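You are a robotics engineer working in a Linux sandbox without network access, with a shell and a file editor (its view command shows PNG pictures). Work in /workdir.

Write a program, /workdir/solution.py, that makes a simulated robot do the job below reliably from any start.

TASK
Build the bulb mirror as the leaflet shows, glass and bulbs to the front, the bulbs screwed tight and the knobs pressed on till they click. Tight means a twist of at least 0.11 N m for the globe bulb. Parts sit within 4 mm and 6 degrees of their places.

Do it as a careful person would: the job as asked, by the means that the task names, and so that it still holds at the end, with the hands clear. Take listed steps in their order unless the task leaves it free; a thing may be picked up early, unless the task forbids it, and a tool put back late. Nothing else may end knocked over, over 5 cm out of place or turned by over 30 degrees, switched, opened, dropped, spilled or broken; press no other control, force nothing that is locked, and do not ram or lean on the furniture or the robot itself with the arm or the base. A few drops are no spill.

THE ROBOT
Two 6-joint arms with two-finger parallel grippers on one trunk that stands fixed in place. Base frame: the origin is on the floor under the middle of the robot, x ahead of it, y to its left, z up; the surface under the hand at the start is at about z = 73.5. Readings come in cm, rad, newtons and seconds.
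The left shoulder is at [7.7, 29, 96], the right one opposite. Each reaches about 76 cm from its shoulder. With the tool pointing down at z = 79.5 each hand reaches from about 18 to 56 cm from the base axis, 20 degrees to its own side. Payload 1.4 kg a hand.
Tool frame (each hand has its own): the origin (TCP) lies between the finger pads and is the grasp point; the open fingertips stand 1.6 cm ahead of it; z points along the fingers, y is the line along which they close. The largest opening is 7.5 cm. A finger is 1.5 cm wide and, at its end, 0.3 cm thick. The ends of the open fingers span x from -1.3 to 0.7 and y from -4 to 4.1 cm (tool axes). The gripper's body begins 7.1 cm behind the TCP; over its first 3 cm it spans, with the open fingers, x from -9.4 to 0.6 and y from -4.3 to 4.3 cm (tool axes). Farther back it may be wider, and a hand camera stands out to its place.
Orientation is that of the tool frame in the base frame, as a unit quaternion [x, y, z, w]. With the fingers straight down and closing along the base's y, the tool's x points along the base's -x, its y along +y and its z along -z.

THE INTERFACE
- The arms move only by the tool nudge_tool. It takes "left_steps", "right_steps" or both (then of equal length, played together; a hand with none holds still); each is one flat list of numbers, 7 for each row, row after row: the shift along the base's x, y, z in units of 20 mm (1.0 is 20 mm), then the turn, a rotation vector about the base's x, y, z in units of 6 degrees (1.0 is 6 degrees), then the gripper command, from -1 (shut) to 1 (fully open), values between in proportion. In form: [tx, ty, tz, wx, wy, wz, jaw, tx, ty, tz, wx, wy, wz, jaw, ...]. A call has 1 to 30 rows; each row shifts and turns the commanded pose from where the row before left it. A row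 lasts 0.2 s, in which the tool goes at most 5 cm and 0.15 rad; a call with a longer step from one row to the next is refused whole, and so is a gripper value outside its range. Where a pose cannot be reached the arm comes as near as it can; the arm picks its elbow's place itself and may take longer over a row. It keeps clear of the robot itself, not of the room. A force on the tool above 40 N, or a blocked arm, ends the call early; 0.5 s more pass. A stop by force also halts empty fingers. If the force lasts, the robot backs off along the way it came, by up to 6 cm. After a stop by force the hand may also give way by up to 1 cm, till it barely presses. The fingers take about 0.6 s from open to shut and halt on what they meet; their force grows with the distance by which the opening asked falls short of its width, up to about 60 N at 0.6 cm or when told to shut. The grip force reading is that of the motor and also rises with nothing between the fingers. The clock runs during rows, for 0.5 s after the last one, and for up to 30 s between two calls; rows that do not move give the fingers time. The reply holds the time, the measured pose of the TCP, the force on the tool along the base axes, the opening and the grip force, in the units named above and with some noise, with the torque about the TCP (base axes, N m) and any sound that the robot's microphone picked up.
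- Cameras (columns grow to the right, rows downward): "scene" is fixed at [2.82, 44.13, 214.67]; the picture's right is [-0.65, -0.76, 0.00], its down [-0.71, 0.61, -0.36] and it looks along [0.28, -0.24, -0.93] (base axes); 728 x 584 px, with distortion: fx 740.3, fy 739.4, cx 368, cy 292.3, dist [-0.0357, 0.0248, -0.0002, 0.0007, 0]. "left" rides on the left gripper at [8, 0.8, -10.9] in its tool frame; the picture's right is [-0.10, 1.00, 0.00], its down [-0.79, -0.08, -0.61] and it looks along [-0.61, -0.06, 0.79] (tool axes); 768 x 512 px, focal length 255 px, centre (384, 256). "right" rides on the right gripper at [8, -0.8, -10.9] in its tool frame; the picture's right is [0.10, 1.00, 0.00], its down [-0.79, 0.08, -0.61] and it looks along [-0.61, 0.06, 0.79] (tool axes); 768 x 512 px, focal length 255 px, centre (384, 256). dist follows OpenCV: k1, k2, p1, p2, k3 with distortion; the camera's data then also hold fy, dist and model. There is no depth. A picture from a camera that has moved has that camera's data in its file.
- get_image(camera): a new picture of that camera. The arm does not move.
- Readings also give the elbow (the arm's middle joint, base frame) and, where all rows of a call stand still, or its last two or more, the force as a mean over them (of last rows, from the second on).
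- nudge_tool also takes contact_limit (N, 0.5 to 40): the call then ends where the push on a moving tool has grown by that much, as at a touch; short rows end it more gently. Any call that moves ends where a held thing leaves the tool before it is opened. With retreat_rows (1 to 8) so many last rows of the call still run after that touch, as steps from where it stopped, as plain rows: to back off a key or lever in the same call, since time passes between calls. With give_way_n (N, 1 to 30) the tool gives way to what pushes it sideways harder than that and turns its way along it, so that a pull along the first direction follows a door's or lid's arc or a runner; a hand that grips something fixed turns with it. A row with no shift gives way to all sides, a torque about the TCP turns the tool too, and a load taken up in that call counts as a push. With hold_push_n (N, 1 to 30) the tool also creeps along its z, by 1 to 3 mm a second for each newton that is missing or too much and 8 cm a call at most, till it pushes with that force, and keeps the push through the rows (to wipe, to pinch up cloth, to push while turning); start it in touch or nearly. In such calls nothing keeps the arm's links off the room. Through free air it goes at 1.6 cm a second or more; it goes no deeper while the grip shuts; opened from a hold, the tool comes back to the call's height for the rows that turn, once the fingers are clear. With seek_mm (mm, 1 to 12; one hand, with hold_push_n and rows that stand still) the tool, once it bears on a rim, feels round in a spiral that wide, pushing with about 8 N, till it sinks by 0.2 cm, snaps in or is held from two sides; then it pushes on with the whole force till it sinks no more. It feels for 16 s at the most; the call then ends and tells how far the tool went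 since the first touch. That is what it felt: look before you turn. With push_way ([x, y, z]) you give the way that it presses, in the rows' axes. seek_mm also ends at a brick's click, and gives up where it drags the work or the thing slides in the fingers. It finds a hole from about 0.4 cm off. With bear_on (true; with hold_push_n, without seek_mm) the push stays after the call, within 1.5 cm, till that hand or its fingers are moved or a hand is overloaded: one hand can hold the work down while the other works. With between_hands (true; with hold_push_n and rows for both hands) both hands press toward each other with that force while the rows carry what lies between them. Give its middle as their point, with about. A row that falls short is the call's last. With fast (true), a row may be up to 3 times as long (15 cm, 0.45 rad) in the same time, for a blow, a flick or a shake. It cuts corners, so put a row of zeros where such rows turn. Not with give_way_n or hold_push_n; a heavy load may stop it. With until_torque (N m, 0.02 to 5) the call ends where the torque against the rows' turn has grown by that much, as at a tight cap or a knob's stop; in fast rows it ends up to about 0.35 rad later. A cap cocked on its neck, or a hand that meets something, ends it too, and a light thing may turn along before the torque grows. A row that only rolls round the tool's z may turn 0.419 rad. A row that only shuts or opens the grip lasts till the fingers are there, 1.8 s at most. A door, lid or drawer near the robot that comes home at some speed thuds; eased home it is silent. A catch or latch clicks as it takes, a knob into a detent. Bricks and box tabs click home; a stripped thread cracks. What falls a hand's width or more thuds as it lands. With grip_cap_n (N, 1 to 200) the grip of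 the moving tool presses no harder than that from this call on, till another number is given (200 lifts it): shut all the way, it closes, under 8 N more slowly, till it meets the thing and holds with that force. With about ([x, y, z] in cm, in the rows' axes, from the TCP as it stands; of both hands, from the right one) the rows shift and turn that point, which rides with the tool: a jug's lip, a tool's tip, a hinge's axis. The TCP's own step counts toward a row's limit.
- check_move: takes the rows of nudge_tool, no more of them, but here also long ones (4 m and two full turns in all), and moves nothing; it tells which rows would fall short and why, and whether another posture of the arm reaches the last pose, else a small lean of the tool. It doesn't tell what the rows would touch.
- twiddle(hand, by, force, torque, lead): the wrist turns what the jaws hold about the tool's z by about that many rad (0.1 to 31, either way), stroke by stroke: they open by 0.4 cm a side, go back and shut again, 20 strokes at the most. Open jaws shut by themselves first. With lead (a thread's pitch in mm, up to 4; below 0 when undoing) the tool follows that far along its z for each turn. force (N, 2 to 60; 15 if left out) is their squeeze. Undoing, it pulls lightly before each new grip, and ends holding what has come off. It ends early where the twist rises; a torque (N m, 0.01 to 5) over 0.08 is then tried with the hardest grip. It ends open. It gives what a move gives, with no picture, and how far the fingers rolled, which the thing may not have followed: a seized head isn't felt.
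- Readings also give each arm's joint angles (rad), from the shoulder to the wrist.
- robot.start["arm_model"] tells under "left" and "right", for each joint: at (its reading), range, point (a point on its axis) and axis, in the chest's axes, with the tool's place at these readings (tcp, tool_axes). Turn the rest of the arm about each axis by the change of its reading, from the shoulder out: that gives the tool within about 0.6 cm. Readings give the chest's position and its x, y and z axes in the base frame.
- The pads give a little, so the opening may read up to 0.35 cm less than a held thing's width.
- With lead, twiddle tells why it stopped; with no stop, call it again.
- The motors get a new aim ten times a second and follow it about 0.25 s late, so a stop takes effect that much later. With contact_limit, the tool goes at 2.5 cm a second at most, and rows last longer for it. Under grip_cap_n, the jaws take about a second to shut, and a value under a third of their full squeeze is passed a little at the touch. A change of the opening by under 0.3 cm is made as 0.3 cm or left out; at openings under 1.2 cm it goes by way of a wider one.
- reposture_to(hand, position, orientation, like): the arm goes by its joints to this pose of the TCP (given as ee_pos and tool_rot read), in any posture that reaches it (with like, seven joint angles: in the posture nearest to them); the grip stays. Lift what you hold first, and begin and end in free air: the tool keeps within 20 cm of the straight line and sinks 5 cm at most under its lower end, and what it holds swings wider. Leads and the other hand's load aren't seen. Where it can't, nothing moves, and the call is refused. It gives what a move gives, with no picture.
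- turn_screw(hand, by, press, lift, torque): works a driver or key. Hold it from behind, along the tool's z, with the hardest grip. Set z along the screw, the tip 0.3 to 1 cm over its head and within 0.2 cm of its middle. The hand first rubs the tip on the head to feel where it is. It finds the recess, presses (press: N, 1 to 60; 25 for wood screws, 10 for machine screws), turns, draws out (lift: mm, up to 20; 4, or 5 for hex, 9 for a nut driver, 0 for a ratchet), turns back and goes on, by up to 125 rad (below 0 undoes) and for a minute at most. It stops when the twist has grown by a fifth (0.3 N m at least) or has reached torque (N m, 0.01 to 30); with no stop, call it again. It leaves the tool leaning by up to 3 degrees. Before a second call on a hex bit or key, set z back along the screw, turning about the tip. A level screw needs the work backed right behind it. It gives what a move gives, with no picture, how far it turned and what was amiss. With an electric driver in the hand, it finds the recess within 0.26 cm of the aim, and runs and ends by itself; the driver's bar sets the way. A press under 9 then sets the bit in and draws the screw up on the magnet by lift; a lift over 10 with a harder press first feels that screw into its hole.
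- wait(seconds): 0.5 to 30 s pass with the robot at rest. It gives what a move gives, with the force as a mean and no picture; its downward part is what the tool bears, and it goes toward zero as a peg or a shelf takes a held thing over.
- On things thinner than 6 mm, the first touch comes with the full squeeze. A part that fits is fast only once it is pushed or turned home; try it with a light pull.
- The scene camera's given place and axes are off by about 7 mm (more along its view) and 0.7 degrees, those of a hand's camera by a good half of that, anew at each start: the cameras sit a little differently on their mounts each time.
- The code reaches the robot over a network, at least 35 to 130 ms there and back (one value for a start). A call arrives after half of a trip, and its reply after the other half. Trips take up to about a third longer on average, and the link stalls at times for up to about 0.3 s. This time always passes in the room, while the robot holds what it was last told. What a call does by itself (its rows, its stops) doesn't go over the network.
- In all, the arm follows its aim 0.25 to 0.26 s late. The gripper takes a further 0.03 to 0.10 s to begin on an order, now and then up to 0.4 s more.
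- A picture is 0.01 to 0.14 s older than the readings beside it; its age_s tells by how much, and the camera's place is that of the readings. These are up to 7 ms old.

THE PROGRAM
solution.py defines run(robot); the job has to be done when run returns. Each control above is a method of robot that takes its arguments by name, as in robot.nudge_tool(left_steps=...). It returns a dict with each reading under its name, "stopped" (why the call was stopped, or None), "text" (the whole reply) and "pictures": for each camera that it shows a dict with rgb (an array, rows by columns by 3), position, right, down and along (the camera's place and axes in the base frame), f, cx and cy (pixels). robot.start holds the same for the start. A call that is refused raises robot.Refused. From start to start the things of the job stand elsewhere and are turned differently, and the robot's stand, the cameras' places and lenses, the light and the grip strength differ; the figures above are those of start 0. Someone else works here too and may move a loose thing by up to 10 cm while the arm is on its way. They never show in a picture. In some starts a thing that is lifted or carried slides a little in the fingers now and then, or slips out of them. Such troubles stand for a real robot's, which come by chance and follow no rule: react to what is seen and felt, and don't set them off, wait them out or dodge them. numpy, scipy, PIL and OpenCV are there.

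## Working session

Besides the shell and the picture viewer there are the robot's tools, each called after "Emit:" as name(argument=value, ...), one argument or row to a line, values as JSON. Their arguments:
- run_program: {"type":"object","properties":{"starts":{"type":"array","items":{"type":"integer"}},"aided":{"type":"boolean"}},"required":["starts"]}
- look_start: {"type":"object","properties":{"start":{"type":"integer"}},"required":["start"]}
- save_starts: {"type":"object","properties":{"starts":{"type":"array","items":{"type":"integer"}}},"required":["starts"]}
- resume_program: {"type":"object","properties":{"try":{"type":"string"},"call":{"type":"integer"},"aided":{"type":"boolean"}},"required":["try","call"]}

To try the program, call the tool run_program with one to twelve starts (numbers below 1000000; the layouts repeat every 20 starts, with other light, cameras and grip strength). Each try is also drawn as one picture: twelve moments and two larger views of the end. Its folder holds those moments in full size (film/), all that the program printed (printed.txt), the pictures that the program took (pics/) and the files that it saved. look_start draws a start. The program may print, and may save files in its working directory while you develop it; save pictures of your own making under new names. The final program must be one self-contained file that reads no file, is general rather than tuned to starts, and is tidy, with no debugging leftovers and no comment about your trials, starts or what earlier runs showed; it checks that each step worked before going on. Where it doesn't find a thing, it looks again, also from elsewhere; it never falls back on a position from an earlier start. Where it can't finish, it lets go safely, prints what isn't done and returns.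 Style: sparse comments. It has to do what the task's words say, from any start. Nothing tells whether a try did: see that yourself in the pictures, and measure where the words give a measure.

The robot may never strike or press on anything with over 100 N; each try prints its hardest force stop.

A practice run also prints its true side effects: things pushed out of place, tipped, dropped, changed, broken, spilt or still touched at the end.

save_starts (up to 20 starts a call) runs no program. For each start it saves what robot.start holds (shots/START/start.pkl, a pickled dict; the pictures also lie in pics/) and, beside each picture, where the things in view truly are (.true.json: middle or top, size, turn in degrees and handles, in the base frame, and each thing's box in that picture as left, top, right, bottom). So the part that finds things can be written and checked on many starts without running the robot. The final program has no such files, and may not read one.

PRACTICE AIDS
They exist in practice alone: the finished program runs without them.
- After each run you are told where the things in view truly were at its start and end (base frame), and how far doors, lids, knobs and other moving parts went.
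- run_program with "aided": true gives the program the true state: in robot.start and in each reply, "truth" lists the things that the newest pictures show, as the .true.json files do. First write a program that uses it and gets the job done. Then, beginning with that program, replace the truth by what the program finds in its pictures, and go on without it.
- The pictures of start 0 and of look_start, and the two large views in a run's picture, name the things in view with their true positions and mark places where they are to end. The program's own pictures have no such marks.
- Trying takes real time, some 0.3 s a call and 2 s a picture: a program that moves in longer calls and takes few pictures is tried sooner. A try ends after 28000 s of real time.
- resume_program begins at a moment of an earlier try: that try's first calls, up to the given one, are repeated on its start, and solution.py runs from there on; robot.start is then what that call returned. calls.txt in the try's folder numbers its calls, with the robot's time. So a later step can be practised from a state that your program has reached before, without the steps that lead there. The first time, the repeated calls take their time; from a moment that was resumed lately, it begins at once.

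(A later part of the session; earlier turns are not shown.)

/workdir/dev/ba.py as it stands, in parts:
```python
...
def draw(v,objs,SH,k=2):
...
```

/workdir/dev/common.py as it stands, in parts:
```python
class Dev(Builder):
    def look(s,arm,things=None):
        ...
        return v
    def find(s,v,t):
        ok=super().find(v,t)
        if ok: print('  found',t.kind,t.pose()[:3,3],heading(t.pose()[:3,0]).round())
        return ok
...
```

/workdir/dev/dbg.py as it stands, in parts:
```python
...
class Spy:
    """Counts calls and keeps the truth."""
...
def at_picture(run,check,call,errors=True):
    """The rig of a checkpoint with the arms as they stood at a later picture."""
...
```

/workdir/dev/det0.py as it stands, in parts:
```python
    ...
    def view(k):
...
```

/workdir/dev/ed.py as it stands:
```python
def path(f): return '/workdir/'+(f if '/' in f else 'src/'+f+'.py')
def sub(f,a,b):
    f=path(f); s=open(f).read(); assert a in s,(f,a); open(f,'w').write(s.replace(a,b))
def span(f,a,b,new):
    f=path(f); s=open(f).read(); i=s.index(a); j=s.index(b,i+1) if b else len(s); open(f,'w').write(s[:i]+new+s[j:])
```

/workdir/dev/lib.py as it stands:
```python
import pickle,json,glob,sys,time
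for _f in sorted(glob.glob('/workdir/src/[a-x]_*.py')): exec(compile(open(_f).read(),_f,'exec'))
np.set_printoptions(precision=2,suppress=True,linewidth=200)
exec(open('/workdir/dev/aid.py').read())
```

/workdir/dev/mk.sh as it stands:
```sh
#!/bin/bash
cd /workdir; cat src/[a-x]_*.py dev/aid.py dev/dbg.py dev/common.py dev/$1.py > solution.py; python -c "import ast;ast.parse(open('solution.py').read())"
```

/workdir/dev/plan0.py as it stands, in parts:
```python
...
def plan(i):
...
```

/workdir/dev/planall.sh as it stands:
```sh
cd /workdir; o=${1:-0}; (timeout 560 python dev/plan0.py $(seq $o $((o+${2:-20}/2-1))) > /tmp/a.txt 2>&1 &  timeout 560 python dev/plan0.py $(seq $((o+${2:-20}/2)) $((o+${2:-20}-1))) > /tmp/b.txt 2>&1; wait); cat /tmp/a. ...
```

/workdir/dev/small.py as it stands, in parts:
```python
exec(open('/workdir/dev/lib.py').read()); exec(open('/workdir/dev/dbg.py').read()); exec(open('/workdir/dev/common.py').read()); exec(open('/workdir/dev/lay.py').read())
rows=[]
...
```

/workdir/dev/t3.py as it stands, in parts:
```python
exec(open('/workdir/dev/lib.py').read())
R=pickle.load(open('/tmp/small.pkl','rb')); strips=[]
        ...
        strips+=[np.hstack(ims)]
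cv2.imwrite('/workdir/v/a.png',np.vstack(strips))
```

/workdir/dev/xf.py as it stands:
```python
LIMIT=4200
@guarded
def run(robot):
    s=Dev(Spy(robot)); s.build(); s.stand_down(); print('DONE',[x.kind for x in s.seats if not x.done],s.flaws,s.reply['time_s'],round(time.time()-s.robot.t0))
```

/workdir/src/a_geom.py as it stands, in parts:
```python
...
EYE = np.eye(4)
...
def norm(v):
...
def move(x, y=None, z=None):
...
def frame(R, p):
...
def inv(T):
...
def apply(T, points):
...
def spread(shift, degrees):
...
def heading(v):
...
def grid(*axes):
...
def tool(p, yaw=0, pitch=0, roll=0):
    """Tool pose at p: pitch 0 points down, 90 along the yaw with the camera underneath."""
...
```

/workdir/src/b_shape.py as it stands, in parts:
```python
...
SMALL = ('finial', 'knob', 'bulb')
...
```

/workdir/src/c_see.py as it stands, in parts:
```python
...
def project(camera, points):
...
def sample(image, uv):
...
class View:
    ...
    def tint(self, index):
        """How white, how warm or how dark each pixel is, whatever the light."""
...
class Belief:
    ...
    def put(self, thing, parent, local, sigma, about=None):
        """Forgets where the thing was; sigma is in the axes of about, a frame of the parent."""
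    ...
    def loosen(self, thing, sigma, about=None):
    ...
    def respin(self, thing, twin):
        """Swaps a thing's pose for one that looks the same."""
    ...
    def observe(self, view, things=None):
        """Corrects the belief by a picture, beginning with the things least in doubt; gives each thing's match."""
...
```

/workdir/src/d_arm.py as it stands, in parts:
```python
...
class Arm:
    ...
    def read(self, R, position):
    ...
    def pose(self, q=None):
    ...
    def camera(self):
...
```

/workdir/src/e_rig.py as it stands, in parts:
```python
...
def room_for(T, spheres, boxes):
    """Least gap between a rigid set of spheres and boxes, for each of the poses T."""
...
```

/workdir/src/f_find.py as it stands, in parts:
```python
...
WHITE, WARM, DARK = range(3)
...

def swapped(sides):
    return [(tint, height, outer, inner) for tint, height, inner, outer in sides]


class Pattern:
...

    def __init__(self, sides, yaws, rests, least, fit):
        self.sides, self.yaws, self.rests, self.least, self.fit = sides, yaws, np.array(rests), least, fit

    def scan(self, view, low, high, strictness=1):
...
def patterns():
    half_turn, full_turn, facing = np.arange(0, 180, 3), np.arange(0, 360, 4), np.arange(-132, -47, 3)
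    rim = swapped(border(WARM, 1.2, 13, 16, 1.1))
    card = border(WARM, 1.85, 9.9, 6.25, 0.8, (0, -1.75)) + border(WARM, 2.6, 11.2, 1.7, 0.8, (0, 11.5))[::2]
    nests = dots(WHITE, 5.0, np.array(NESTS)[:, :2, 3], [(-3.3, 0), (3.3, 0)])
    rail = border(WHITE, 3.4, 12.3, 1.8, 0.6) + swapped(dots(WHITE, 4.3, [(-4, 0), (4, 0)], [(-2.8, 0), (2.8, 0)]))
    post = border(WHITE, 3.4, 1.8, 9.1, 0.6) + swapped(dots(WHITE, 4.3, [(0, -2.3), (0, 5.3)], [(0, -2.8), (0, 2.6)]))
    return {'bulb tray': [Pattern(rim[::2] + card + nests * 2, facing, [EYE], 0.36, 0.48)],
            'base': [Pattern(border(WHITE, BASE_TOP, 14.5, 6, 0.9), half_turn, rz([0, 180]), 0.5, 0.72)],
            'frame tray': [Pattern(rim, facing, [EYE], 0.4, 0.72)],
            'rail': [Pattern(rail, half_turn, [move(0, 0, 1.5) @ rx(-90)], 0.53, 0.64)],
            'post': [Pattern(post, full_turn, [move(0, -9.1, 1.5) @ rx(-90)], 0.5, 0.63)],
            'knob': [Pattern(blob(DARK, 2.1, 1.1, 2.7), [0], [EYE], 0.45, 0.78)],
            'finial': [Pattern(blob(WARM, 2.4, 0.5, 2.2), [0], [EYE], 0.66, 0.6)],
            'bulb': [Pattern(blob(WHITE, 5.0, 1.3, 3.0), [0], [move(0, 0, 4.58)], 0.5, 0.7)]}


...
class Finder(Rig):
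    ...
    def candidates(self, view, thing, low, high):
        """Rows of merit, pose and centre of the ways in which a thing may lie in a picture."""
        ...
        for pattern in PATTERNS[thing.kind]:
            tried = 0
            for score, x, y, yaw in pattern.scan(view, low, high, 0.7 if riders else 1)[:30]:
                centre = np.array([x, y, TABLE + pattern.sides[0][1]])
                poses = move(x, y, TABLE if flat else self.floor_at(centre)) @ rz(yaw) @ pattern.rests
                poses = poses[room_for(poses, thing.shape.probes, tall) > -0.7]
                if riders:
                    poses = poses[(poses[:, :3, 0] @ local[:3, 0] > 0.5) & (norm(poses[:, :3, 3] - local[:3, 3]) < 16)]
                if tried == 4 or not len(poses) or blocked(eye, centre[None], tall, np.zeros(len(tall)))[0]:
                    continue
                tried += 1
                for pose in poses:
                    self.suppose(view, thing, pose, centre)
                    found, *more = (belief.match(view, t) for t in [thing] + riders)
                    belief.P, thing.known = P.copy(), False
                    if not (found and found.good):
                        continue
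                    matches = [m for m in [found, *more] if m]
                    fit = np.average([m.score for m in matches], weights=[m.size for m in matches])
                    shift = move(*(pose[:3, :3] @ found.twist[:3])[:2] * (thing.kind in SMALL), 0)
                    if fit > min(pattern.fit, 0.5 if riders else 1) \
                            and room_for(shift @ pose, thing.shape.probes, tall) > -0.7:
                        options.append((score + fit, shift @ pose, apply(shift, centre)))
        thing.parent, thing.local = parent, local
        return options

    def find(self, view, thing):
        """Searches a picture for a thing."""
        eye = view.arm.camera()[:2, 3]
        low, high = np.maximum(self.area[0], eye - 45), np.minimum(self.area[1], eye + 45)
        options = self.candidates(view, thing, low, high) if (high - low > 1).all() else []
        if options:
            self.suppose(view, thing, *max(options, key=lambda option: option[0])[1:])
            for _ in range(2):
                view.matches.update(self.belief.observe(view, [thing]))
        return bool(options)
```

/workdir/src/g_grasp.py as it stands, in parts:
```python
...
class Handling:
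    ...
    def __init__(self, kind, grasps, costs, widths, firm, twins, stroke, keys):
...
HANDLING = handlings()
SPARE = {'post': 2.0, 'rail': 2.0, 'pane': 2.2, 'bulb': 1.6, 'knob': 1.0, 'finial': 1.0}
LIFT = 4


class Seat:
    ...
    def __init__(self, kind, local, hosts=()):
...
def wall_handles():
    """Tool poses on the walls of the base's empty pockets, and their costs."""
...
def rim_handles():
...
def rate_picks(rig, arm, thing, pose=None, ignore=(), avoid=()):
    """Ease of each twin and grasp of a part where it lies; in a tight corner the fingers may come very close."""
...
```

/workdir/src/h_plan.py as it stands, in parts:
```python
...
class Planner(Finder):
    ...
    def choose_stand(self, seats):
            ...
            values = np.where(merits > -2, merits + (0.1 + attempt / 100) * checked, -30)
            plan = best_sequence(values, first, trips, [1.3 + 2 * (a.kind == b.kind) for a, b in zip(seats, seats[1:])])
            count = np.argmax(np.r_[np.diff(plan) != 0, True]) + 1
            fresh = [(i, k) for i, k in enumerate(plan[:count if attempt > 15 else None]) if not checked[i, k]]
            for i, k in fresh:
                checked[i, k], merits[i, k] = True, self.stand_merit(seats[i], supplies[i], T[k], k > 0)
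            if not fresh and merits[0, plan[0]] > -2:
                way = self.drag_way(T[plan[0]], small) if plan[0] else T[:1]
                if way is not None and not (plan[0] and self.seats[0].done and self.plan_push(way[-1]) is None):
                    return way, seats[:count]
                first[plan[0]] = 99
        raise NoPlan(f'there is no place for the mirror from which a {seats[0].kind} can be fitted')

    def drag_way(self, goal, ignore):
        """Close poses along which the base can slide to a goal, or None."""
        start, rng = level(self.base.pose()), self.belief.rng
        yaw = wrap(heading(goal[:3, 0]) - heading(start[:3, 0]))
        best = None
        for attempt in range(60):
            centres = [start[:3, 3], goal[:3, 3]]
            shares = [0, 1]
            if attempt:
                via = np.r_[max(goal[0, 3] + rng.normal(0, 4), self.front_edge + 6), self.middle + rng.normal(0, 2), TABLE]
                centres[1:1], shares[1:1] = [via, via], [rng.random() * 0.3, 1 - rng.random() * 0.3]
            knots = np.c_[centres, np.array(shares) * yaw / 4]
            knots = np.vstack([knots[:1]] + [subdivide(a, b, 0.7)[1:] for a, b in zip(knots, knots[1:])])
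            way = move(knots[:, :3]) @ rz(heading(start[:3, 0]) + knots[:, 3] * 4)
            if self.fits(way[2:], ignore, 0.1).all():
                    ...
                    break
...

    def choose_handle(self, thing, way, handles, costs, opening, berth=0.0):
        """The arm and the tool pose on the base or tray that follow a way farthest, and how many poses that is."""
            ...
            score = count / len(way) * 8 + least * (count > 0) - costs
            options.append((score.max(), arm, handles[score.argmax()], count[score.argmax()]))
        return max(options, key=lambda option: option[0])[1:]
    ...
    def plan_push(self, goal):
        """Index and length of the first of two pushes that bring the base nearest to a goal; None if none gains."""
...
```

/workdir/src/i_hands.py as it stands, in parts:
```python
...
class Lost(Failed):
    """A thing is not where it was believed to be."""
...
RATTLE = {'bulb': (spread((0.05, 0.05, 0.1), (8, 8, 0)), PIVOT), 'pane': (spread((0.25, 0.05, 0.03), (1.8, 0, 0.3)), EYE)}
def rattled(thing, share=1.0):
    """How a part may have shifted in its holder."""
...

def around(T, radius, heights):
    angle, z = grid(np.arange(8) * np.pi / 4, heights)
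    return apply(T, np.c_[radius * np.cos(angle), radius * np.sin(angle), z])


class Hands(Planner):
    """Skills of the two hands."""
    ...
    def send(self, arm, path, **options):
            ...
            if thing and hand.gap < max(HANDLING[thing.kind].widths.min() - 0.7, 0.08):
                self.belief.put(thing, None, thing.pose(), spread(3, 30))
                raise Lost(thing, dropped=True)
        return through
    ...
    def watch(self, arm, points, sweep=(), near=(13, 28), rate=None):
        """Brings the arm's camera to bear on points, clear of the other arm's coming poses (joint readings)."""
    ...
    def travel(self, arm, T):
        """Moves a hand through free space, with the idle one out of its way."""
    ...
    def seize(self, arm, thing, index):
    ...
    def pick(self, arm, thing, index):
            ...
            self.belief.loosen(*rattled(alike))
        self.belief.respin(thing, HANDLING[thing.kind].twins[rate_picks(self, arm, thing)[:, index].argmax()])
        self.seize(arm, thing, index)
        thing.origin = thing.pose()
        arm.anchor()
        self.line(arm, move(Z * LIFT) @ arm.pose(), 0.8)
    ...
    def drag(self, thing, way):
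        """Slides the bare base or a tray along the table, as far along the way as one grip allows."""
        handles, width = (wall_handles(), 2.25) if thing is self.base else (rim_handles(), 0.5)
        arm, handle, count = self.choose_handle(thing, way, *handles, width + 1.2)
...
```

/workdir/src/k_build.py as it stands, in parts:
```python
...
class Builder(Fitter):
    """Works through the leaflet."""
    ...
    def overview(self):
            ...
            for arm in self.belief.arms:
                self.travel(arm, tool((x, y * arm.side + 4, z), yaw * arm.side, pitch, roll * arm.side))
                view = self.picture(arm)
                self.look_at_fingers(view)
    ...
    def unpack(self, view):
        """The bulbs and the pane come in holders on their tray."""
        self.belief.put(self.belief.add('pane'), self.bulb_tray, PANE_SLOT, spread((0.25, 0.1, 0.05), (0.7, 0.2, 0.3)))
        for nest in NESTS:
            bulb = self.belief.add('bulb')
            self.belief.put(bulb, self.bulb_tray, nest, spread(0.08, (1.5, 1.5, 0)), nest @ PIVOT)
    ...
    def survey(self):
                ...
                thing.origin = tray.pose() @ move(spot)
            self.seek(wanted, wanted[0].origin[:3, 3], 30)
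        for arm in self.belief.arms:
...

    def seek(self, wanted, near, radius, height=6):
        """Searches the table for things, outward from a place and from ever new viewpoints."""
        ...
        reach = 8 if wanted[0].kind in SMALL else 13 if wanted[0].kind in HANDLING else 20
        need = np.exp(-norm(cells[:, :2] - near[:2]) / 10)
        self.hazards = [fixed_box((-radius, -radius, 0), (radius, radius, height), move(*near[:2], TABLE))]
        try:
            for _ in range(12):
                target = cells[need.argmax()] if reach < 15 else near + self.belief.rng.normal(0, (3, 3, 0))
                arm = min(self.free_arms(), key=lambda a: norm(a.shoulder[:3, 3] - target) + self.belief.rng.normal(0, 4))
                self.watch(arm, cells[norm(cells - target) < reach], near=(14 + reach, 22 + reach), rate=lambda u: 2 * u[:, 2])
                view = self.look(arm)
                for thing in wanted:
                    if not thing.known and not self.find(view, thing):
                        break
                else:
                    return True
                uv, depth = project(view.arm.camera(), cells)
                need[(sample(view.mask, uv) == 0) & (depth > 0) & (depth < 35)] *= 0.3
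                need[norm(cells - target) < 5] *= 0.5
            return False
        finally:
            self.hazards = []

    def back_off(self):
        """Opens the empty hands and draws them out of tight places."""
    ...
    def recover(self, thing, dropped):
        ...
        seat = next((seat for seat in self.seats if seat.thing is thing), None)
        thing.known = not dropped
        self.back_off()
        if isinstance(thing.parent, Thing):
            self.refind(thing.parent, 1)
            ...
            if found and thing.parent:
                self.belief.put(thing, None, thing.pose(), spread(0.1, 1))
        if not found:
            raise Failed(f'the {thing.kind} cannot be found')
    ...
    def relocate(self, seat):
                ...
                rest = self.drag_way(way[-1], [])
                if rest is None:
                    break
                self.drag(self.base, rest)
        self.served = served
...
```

```bash
cd /workdir; cat > dev/t.py <<'EOF'
exec(open('/workdir/dev/ed.py').read())
# --- finder
sub('f_find','''    def __init__(self, sides, yaws, rests, least, fit):
        self.sides, self.yaws, self.rests, self.least, self.fit = sides, yaws, np.array(rests), least, fit
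''','''    def __init__(self, sides, yaws, rests, least, fit, shades=(-9, 9)):
        self.sides, self.yaws, self.rests = sides, yaws, np.array(rests)
        self.least, self.fit, self.shades = least, fit, shades

    def proves(self, view, pose, fit):
        """Whether the edges fit, and a small part is as much darker than its surroundings as it should be."""
        body, floor = around(pose, 1.05, (0.3, 1.0, 1.7)), around(move(pose[:3, 3]), 2.8, [0.5])
        body, floor = (sample(view.tint(DARK), project(view.arm.camera(), points)[0]) for points in (body, floor))
        return fit > self.fit and self.shades[0] < np.percentile(body, 72) - np.median(floor) < self.shades[1]
''')
sub('f_find',"[0], [EYE], 0.45, 0.78)]","[0], [EYE], 0.25, 0.72, (0.62, 9))]")
sub('f_find',"[0], [EYE], 0.66, 0.6)]","[0], [EYE], 0.65, 0.49, (-9, 0.6))]")
sub('i_hands','''def around(T, radius, heights):
    angle, z = grid(np.arange(8) * np.pi / 4, heights)
    return apply(T, np.c_[radius * np.cos(angle), radius * np.sin(angle), z])


''','')
sub('f_find','''def swapped(sides):''','''def around(T, radius, heights):
    angle, z = grid(np.arange(8) * np.pi / 4, heights)
    return apply(T, np.c_[radius * np.cos(angle), radius * np.sin(angle), z])


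def swapped(sides):''')
sub('f_find','''                if tried == 4 or not len(poses)''','''                if thing is self.frame_tray and self.bulb_tray.known:
                    poses = poses[norm(poses[:, :3, 3] - self.bulb_tray.pose()[:3, 3]) > 24]
                if tried == (8 if thing.kind in SMALL else 4) or not len(poses)''')
sub('f_find',"[:30]:","[:50]:")
span('f_find',"                    if fit > min(pattern.fit, 0.5 if riders else 1)","                        options.append",'''                    if (riders and fit > 0.5 or pattern.proves(view, shift @ pose, fit)) \\
                            and room_for(shift @ pose, thing.shape.probes, tall) > -0.7:
''')
# --- survey
sub('k_build','''                self.travel(arm, tool((x, y * arm.side + 4, z), yaw * arm.side, pitch, roll * arm.side))
''','''                with suppress(Blocked):
                    self.travel(arm, tool((x, y * arm.side + 4, z), yaw * arm.side, pitch, roll * arm.side))
''')
sub('k_build','''        """The bulbs and the pane come in holders on their tray."""
''','''        """The bulbs and the pane come in holders on their tray."""
        if norm(self.frame_tray.pose()[:3, 3] - self.bulb_tray.pose()[:3, 3]) < 24:
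            self.frame_tray.known = False
''')
sub('k_build',"self.seek(wanted, wanted[0].origin[:3, 3], 30)","self.seek(wanted, wanted[0].origin[:3, 3], 30, looks=18)")
sub('k_build',"def seek(self, wanted, near, radius, height=6):","def seek(self, wanted, near, radius, height=6, looks=12):")
sub('k_build',"            for _ in range(12):\n                target","            for k in range(looks):\n                target")
sub('k_build',"                need[norm(cells - target) < 5] *= 0.5\n","                need[norm(cells - target) < 5] *= 0.5\n                need += 0.05 * likely * (k % 3 == 2)\n")
sub('k_build',"        need = np.exp(-norm(cells[:, :2] - near[:2]) / 10)\n","        likely = np.exp(-norm(cells[:, :2] - near[:2]) / 10)\n        need = likely.copy()\n")
# --- drops
sub('i_hands','''                self.belief.put(thing, None, thing.pose(), spread(3, 30))
                raise Lost(thing, dropped=True)''','''                self.belief.put(thing, None, thing.pose(), spread(0.1, 1))
                raise Lost(thing, dropped=True)''')
sub('i_hands','''        self.seize(arm, thing, index)
        thing.origin = thing.pose()
''','''        self.seize(arm, thing, index)
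        thing.origin = self.bulb_tray.pose() @ holder if thing.kind in RATTLE else thing.pose()
''')
sub('i_hands','''        self.belief.respin(thing, HANDLING[thing.kind].twins[rate_picks(self, arm, thing)[:, index].argmax()])
''','''        self.belief.respin(thing, HANDLING[thing.kind].twins[rate_picks(self, arm, thing)[:, index].argmax()])
        holder = inv(self.bulb_tray.pose()) @ thing.pose()
''')
sub('k_build','''        thing.known = not dropped
        self.back_off()
''','''        if dropped and thing.kind in RATTLE:
            self.belief.put(thing, self.bulb_tray, inv(self.bulb_tray.pose()) @ thing.origin, spread((0.3, 0.1, 0.1), 0.5))
            self.belief.loosen(*rattled(thing))
        elif dropped:
            self.belief.put(thing, None, move(*thing.pose()[:2, 3], thing.origin[2, 3]) @ frame(thing.origin[:3, :3], 0),
                            spread((1, 1, 0.1), (0.5, 0.5, 5)))
        self.back_off()
''')
# --- base moves
sub('k_build','''                if rest is None:
                    break
                self.drag(self.base, rest)''','''                if rest is None or not self.can_move(rest):
                    break
                self.drag(self.base, rest)''')
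sub('h_plan','''                if way is not None and not (plan[0] and self.seats[0].done and self.plan_push(way[-1]) is None):
''','''                if way is not None and (plan[0] == 0 or self.can_move(way)):
''')
sub('h_plan','''    def drag_way(self, goal, ignore):''','''    def can_move(self, way):
        """Whether a hand can set the base on its way: by a grip while it is bare, else by a push."""
        if self.seats[0].done:
            return self.plan_push(way[-1]) is not None
        return self.choose_handle(self.base, way, *wall_handles(), WALL + 1.2)[2] >= min(4, len(way))

    def drag_way(self, goal, ignore):''')
sub('i_hands',"(wall_handles(), 2.25) if thing is self.base else (rim_handles(), 0.5)","(wall_handles(), WALL) if thing is self.base else (rim_handles(), RIM)")
sub('g_grasp',"LIFT = 4\n","LIFT, WALL, RIM = 4, 2.25, 0.5\n")
open('/workdir/src/l_run.py','w').write('''

def run(robot):
    builder = Builder(robot)
    for stage in (builder.build, builder.stand_down):
        try:
            stage()
        except (Failed, Hopeless, robot.Refused) as trouble:
            print(f'Stopped: {trouble}.')
    undone = [f'a {seat.kind} is not fitted' for seat in builder.seats if not seat.done] + builder.flaws
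    print('Not done: ' + '; '.join(undone) + '.' if undone else 'The mirror is built.')
''')
open('/workdir/dev/xf.py','w').write('''LIMIT=9000
import builtins
_log=open('log.txt','w',buffering=1)
def print(*a,**k):
    builtins.print(*a,file=_log)
    t=' '.join(map(str,a))
    if t.startswith(('TROUBLE','Stopped','Not done','The mirror','Traceback','WATCHDOG','TIME')): builtins.print(t[:170] if t[:2]!='Tr' else t,flush=True)
_run=run; Builder=Dev
def run(robot):
    s=Spy(robot)
    try: _run(s)
    except Exception:
        import traceback; print('Traceback',traceback.format_exc()[-700:])
    print('TIME',round(time.time()-s.t0),round(time.process_time()))
''')
EOF
python dev/t.py; head -14 src/a_geom.py; grep -n "def frame" -A8 src/a_geom.py; grep -n "printed.txt" dev/*.py | cut -c1-80
```

```text
"""Builds the bulb mirror with two arms, guided by the hand cameras. Lengths are in cm."""
import itertools

import cv2
import numpy as np
from scipy.spatial.distance import cdist
from scipy.spatial.transform import Rotation

DEG = np.pi / 180
X, Y, Z = np.eye(3)
EYE = np.eye(4)
TABLE = 73.5


77:def frame(R, p):
78-    T = move(p)
79-    T[..., :3, :3] = R
80-    return T
81-
82-
83-def inv(T):
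84-    R = np.swapaxes(T[..., :3, :3], -1, -2)
85-    return frame(R, -(R @ T[..., :3, 3:])[..., 0])
dev/bl.py:5:    for l in open(f'/workdir/runs/{r}/printed.txt'):
```

```bash
cd /workdir; cat > dev/t.py <<'EOF'
exec(open('/workdir/dev/ed.py').read())
sub('a_geom',"import itertools\n","import itertools\nfrom contextlib import suppress\n")
span('k_build',"        if dropped and thing.kind in RATTLE:","        self.back_off()\n        if isinstance",'''        if dropped:
            thing.known = norm((thing.pose() - thing.origin)[:2, 3]) < 3
        if dropped and thing.known and thing.kind in RATTLE:
            self.belief.put(thing, self.bulb_tray, inv(self.bulb_tray.pose()) @ thing.origin, spread((0.3, 0.1, 0.1), 0.5))
            self.belief.loosen(*rattled(thing))
        elif dropped and thing.known:
            self.belief.put(thing, None, thing.origin, spread((0.7, 0.7, 0.1), (0.5, 0.5, 4)))
''')
sub('dev/bl.py','printed.txt','log.txt')
EOF
python dev/t.py; sh dev/mk.sh xf; python dev/names.py | tail -3; cat > dev/t2.py <<'EOF'
exec(open('/workdir/dev/lib.py').read()); exec(open('/workdir/dev/dbg.py').read()); exec(open('/workdir/dev/common.py').read())
for call in (16,18,22,24,42,50,52,58):
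    s,v=at_picture('027_start43',68,call); s.belief.observe(v); t0=time.time()
    print(call,end=' ')
    for t in [t for t in s.belief.things if not t.known and t.kind in SMALL]: s.find(v,t)
    print('%.1fs'%(time.time()-t0))
EOF
python dev/t2.py; sh dev/planall.sh 20 20
```

```text
16   found finial [27.61 19.6  73.49] 0.0
  found finial [39.83 19.61 73.5 ] 0.0
0.7s
18   found finial [27.26 20.5  73.5 ] 0.0
0.7s
22   found finial [38.3  21.74 73.5 ] 0.0
  found finial [39.93 19.53 73.49] -0.0
0.7s
24   found finial [27.23 18.66 73.5 ] -0.0
  found finial [39.02 19.29 73.5 ] -0.0
0.7s
42   found knob [ 23.06 -32.37  73.92] 0.0
0.7s
50   found knob [ 22.86 -28.03  73.92] -0.0
  found knob [ 23.09 -32.46  73.9 ] 0.0
0.6s
52 0.5s
58 0.6s
20
```

```bash
cd /workdir; cat > dev/t2.py <<'EOF'
exec(open('/workdir/dev/lib.py').read()); exec(open('/workdir/dev/dbg.py').read()); exec(open('/workdir/dev/common.py').read())
s,v=at_picture('027_start43',68,22); s.belief.observe(v)
F=[t for t in s.belief.things if t.kind=='finial']
print([(round(o[0],2),o[1][:3,3]) for o in s.candidates(v,F[0],s.area[0],s.area[1])])
for t in F: s.find(v,t); print(v.matches[t].score)
im=draw(s.belief,v,3,None); x,y=(project(v.arm.camera(),F[0].pose()[:3,3])[0]*3).astype(int); print(x,y)
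cv2.imwrite('/workdir/v/a.png',im[max(y-250,0):y+250,max(x-400,0):x+400])
EOF
python dev/t2.py
```

```text
[(np.float64(1.21), array([39.92, 19.54, 73.5 ])), (np.float64(1.28), array([38.3 , 21.77, 73.5 ]))]
  found finial [38.3  21.74 73.5 ] 0.0
0.6066096109711342
  found finial [39.93 19.53 73.49] -0.0
0.560491076703041
681 714
```

View /workdir/v/a.png

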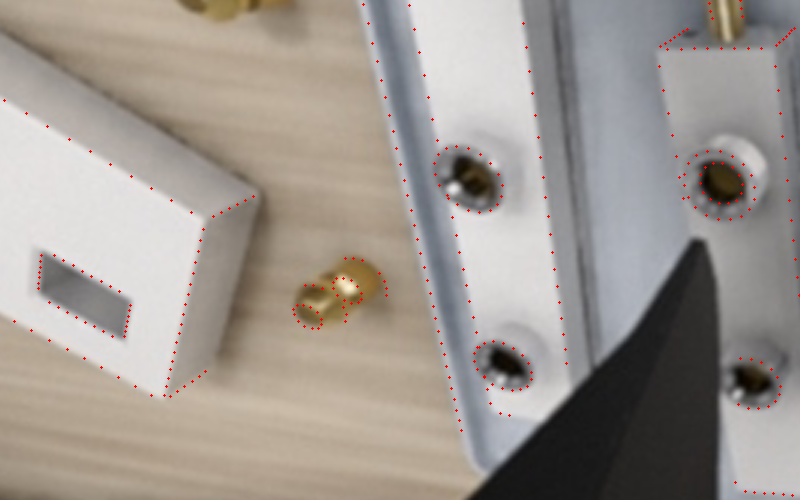

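```bash
cd /workdir; cat > dev/t.py <<'EOF'
exec(open('/workdir/dev/ed.py').read())
sub('f_find','''    def find(self, view, thing):
        """Searches a picture for a thing."""
        eye = view.arm.camera()[:2, 3]
        low, high = np.maximum(self.area[0], eye - 45), np.minimum(self.area[1], eye + 45)
''','''    def find(self, view, thing, place=None):
        """Searches a picture for a thing, everywhere or close to a place."""
        middle, reach = (view.arm.camera()[:2, 3], 45) if place is None else (place[:2], 4)
        low, high = np.maximum(self.area[0], middle - reach), np.minimum(self.area[1], middle + reach)
''')
span('k_build',"                view = self.look(arm)\n                for thing in wanted:","                need[norm(cells - target) < 5]",'''                view = self.look(arm)
                uv, depth = project(arm.camera(), cells)
                need[(sample(view.mask, uv) == 0) & (depth > 0) & (depth < 35)] *= 0.3
                if all(thing.known or self.find(self.view, thing) and self.confirm(arm, thing) for thing in wanted):
                    return True
''')
sub('k_build','''    def back_off(self):''','''    def confirm(self, arm, thing):
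        """Finds a small part once more from close above, where it can't be mistaken."""
        if thing.kind not in SMALL:
            return True
        place, thing.known = thing.pose()[:3, 3], False
        self.watch(arm, around(move(place), 2.5, [1.5]), near=(15, 23), rate=lambda u: 4 * u[:, 2])
        return self.find(self.look(arm), thing, place)

    def back_off(self):''')
sub('dev/common.py',"def find(s,v,t):\n        ok=super().find(v,t)","def find(s,v,t,*a):\n        ok=super().find(v,t,*a)")
sub('dev/common.py',"heading(t.pose()[:3,0]).round())","heading(t.pose()[:3,0]).round(),'again' if a else '')")
EOF
python dev/t.py; sed -n '/def seek/,/def back_off/p' src/k_build.py; sh dev/mk.sh xf; python dev/names.py | tail -3
```

```text
    def seek(self, wanted, near, radius, height=6, looks=12):
        """Searches the table for things, outward from a place and from ever new viewpoints."""
        cells = np.stack(grid(*[np.arange(a + 2, b, 3) for a, b in self.area.T], [TABLE + 3.5]), 1)
        reach = 8 if wanted[0].kind in SMALL else 13 if wanted[0].kind in HANDLING else 20
        likely = np.exp(-norm(cells[:, :2] - near[:2]) / 10)
        need = likely.copy()
        self.hazards = [fixed_box((-radius, -radius, 0), (radius, radius, height), move(*near[:2], TABLE))]
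        try:
            for k in range(looks):
                target = cells[need.argmax()] if reach < 15 else near + self.belief.rng.normal(0, (3, 3, 0))
                arm = min(self.free_arms(), key=lambda a: norm(a.shoulder[:3, 3] - target) + self.belief.rng.normal(0, 4))
                self.watch(arm, cells[norm(cells - target) < reach], near=(14 + reach, 22 + reach), rate=lambda u: 2 * u[:, 2])
                view = self.look(arm)
                uv, depth = project(arm.camera(), cells)
                need[(sample(view.mask, uv) == 0) & (depth > 0) & (depth < 35)] *= 0.3
                if all(thing.known or self.find(self.view, thing) and self.confirm(arm, thing) for thing in wanted):
                    return True
                need[norm(cells - target) < 5] *= 0.5
                need += 0.05 * likely * (k % 3 == 2)
            return False
        finally:
            self.hazards = []

    def confirm(self, arm, thing):
        """Finds a small part once more from close above, where it can't be mistaken."""
        if thing.kind not in SMALL:
            return True
        place, thing.known = thing.pose()[:3, 3], False
        self.watch(arm, around(move(place), 2.5, [1.5]), near=(15, 23), rate=lambda u: 4 * u[:, 2])
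        return self.find(self.look(arm), thing, place)

    def back_off(self):
```

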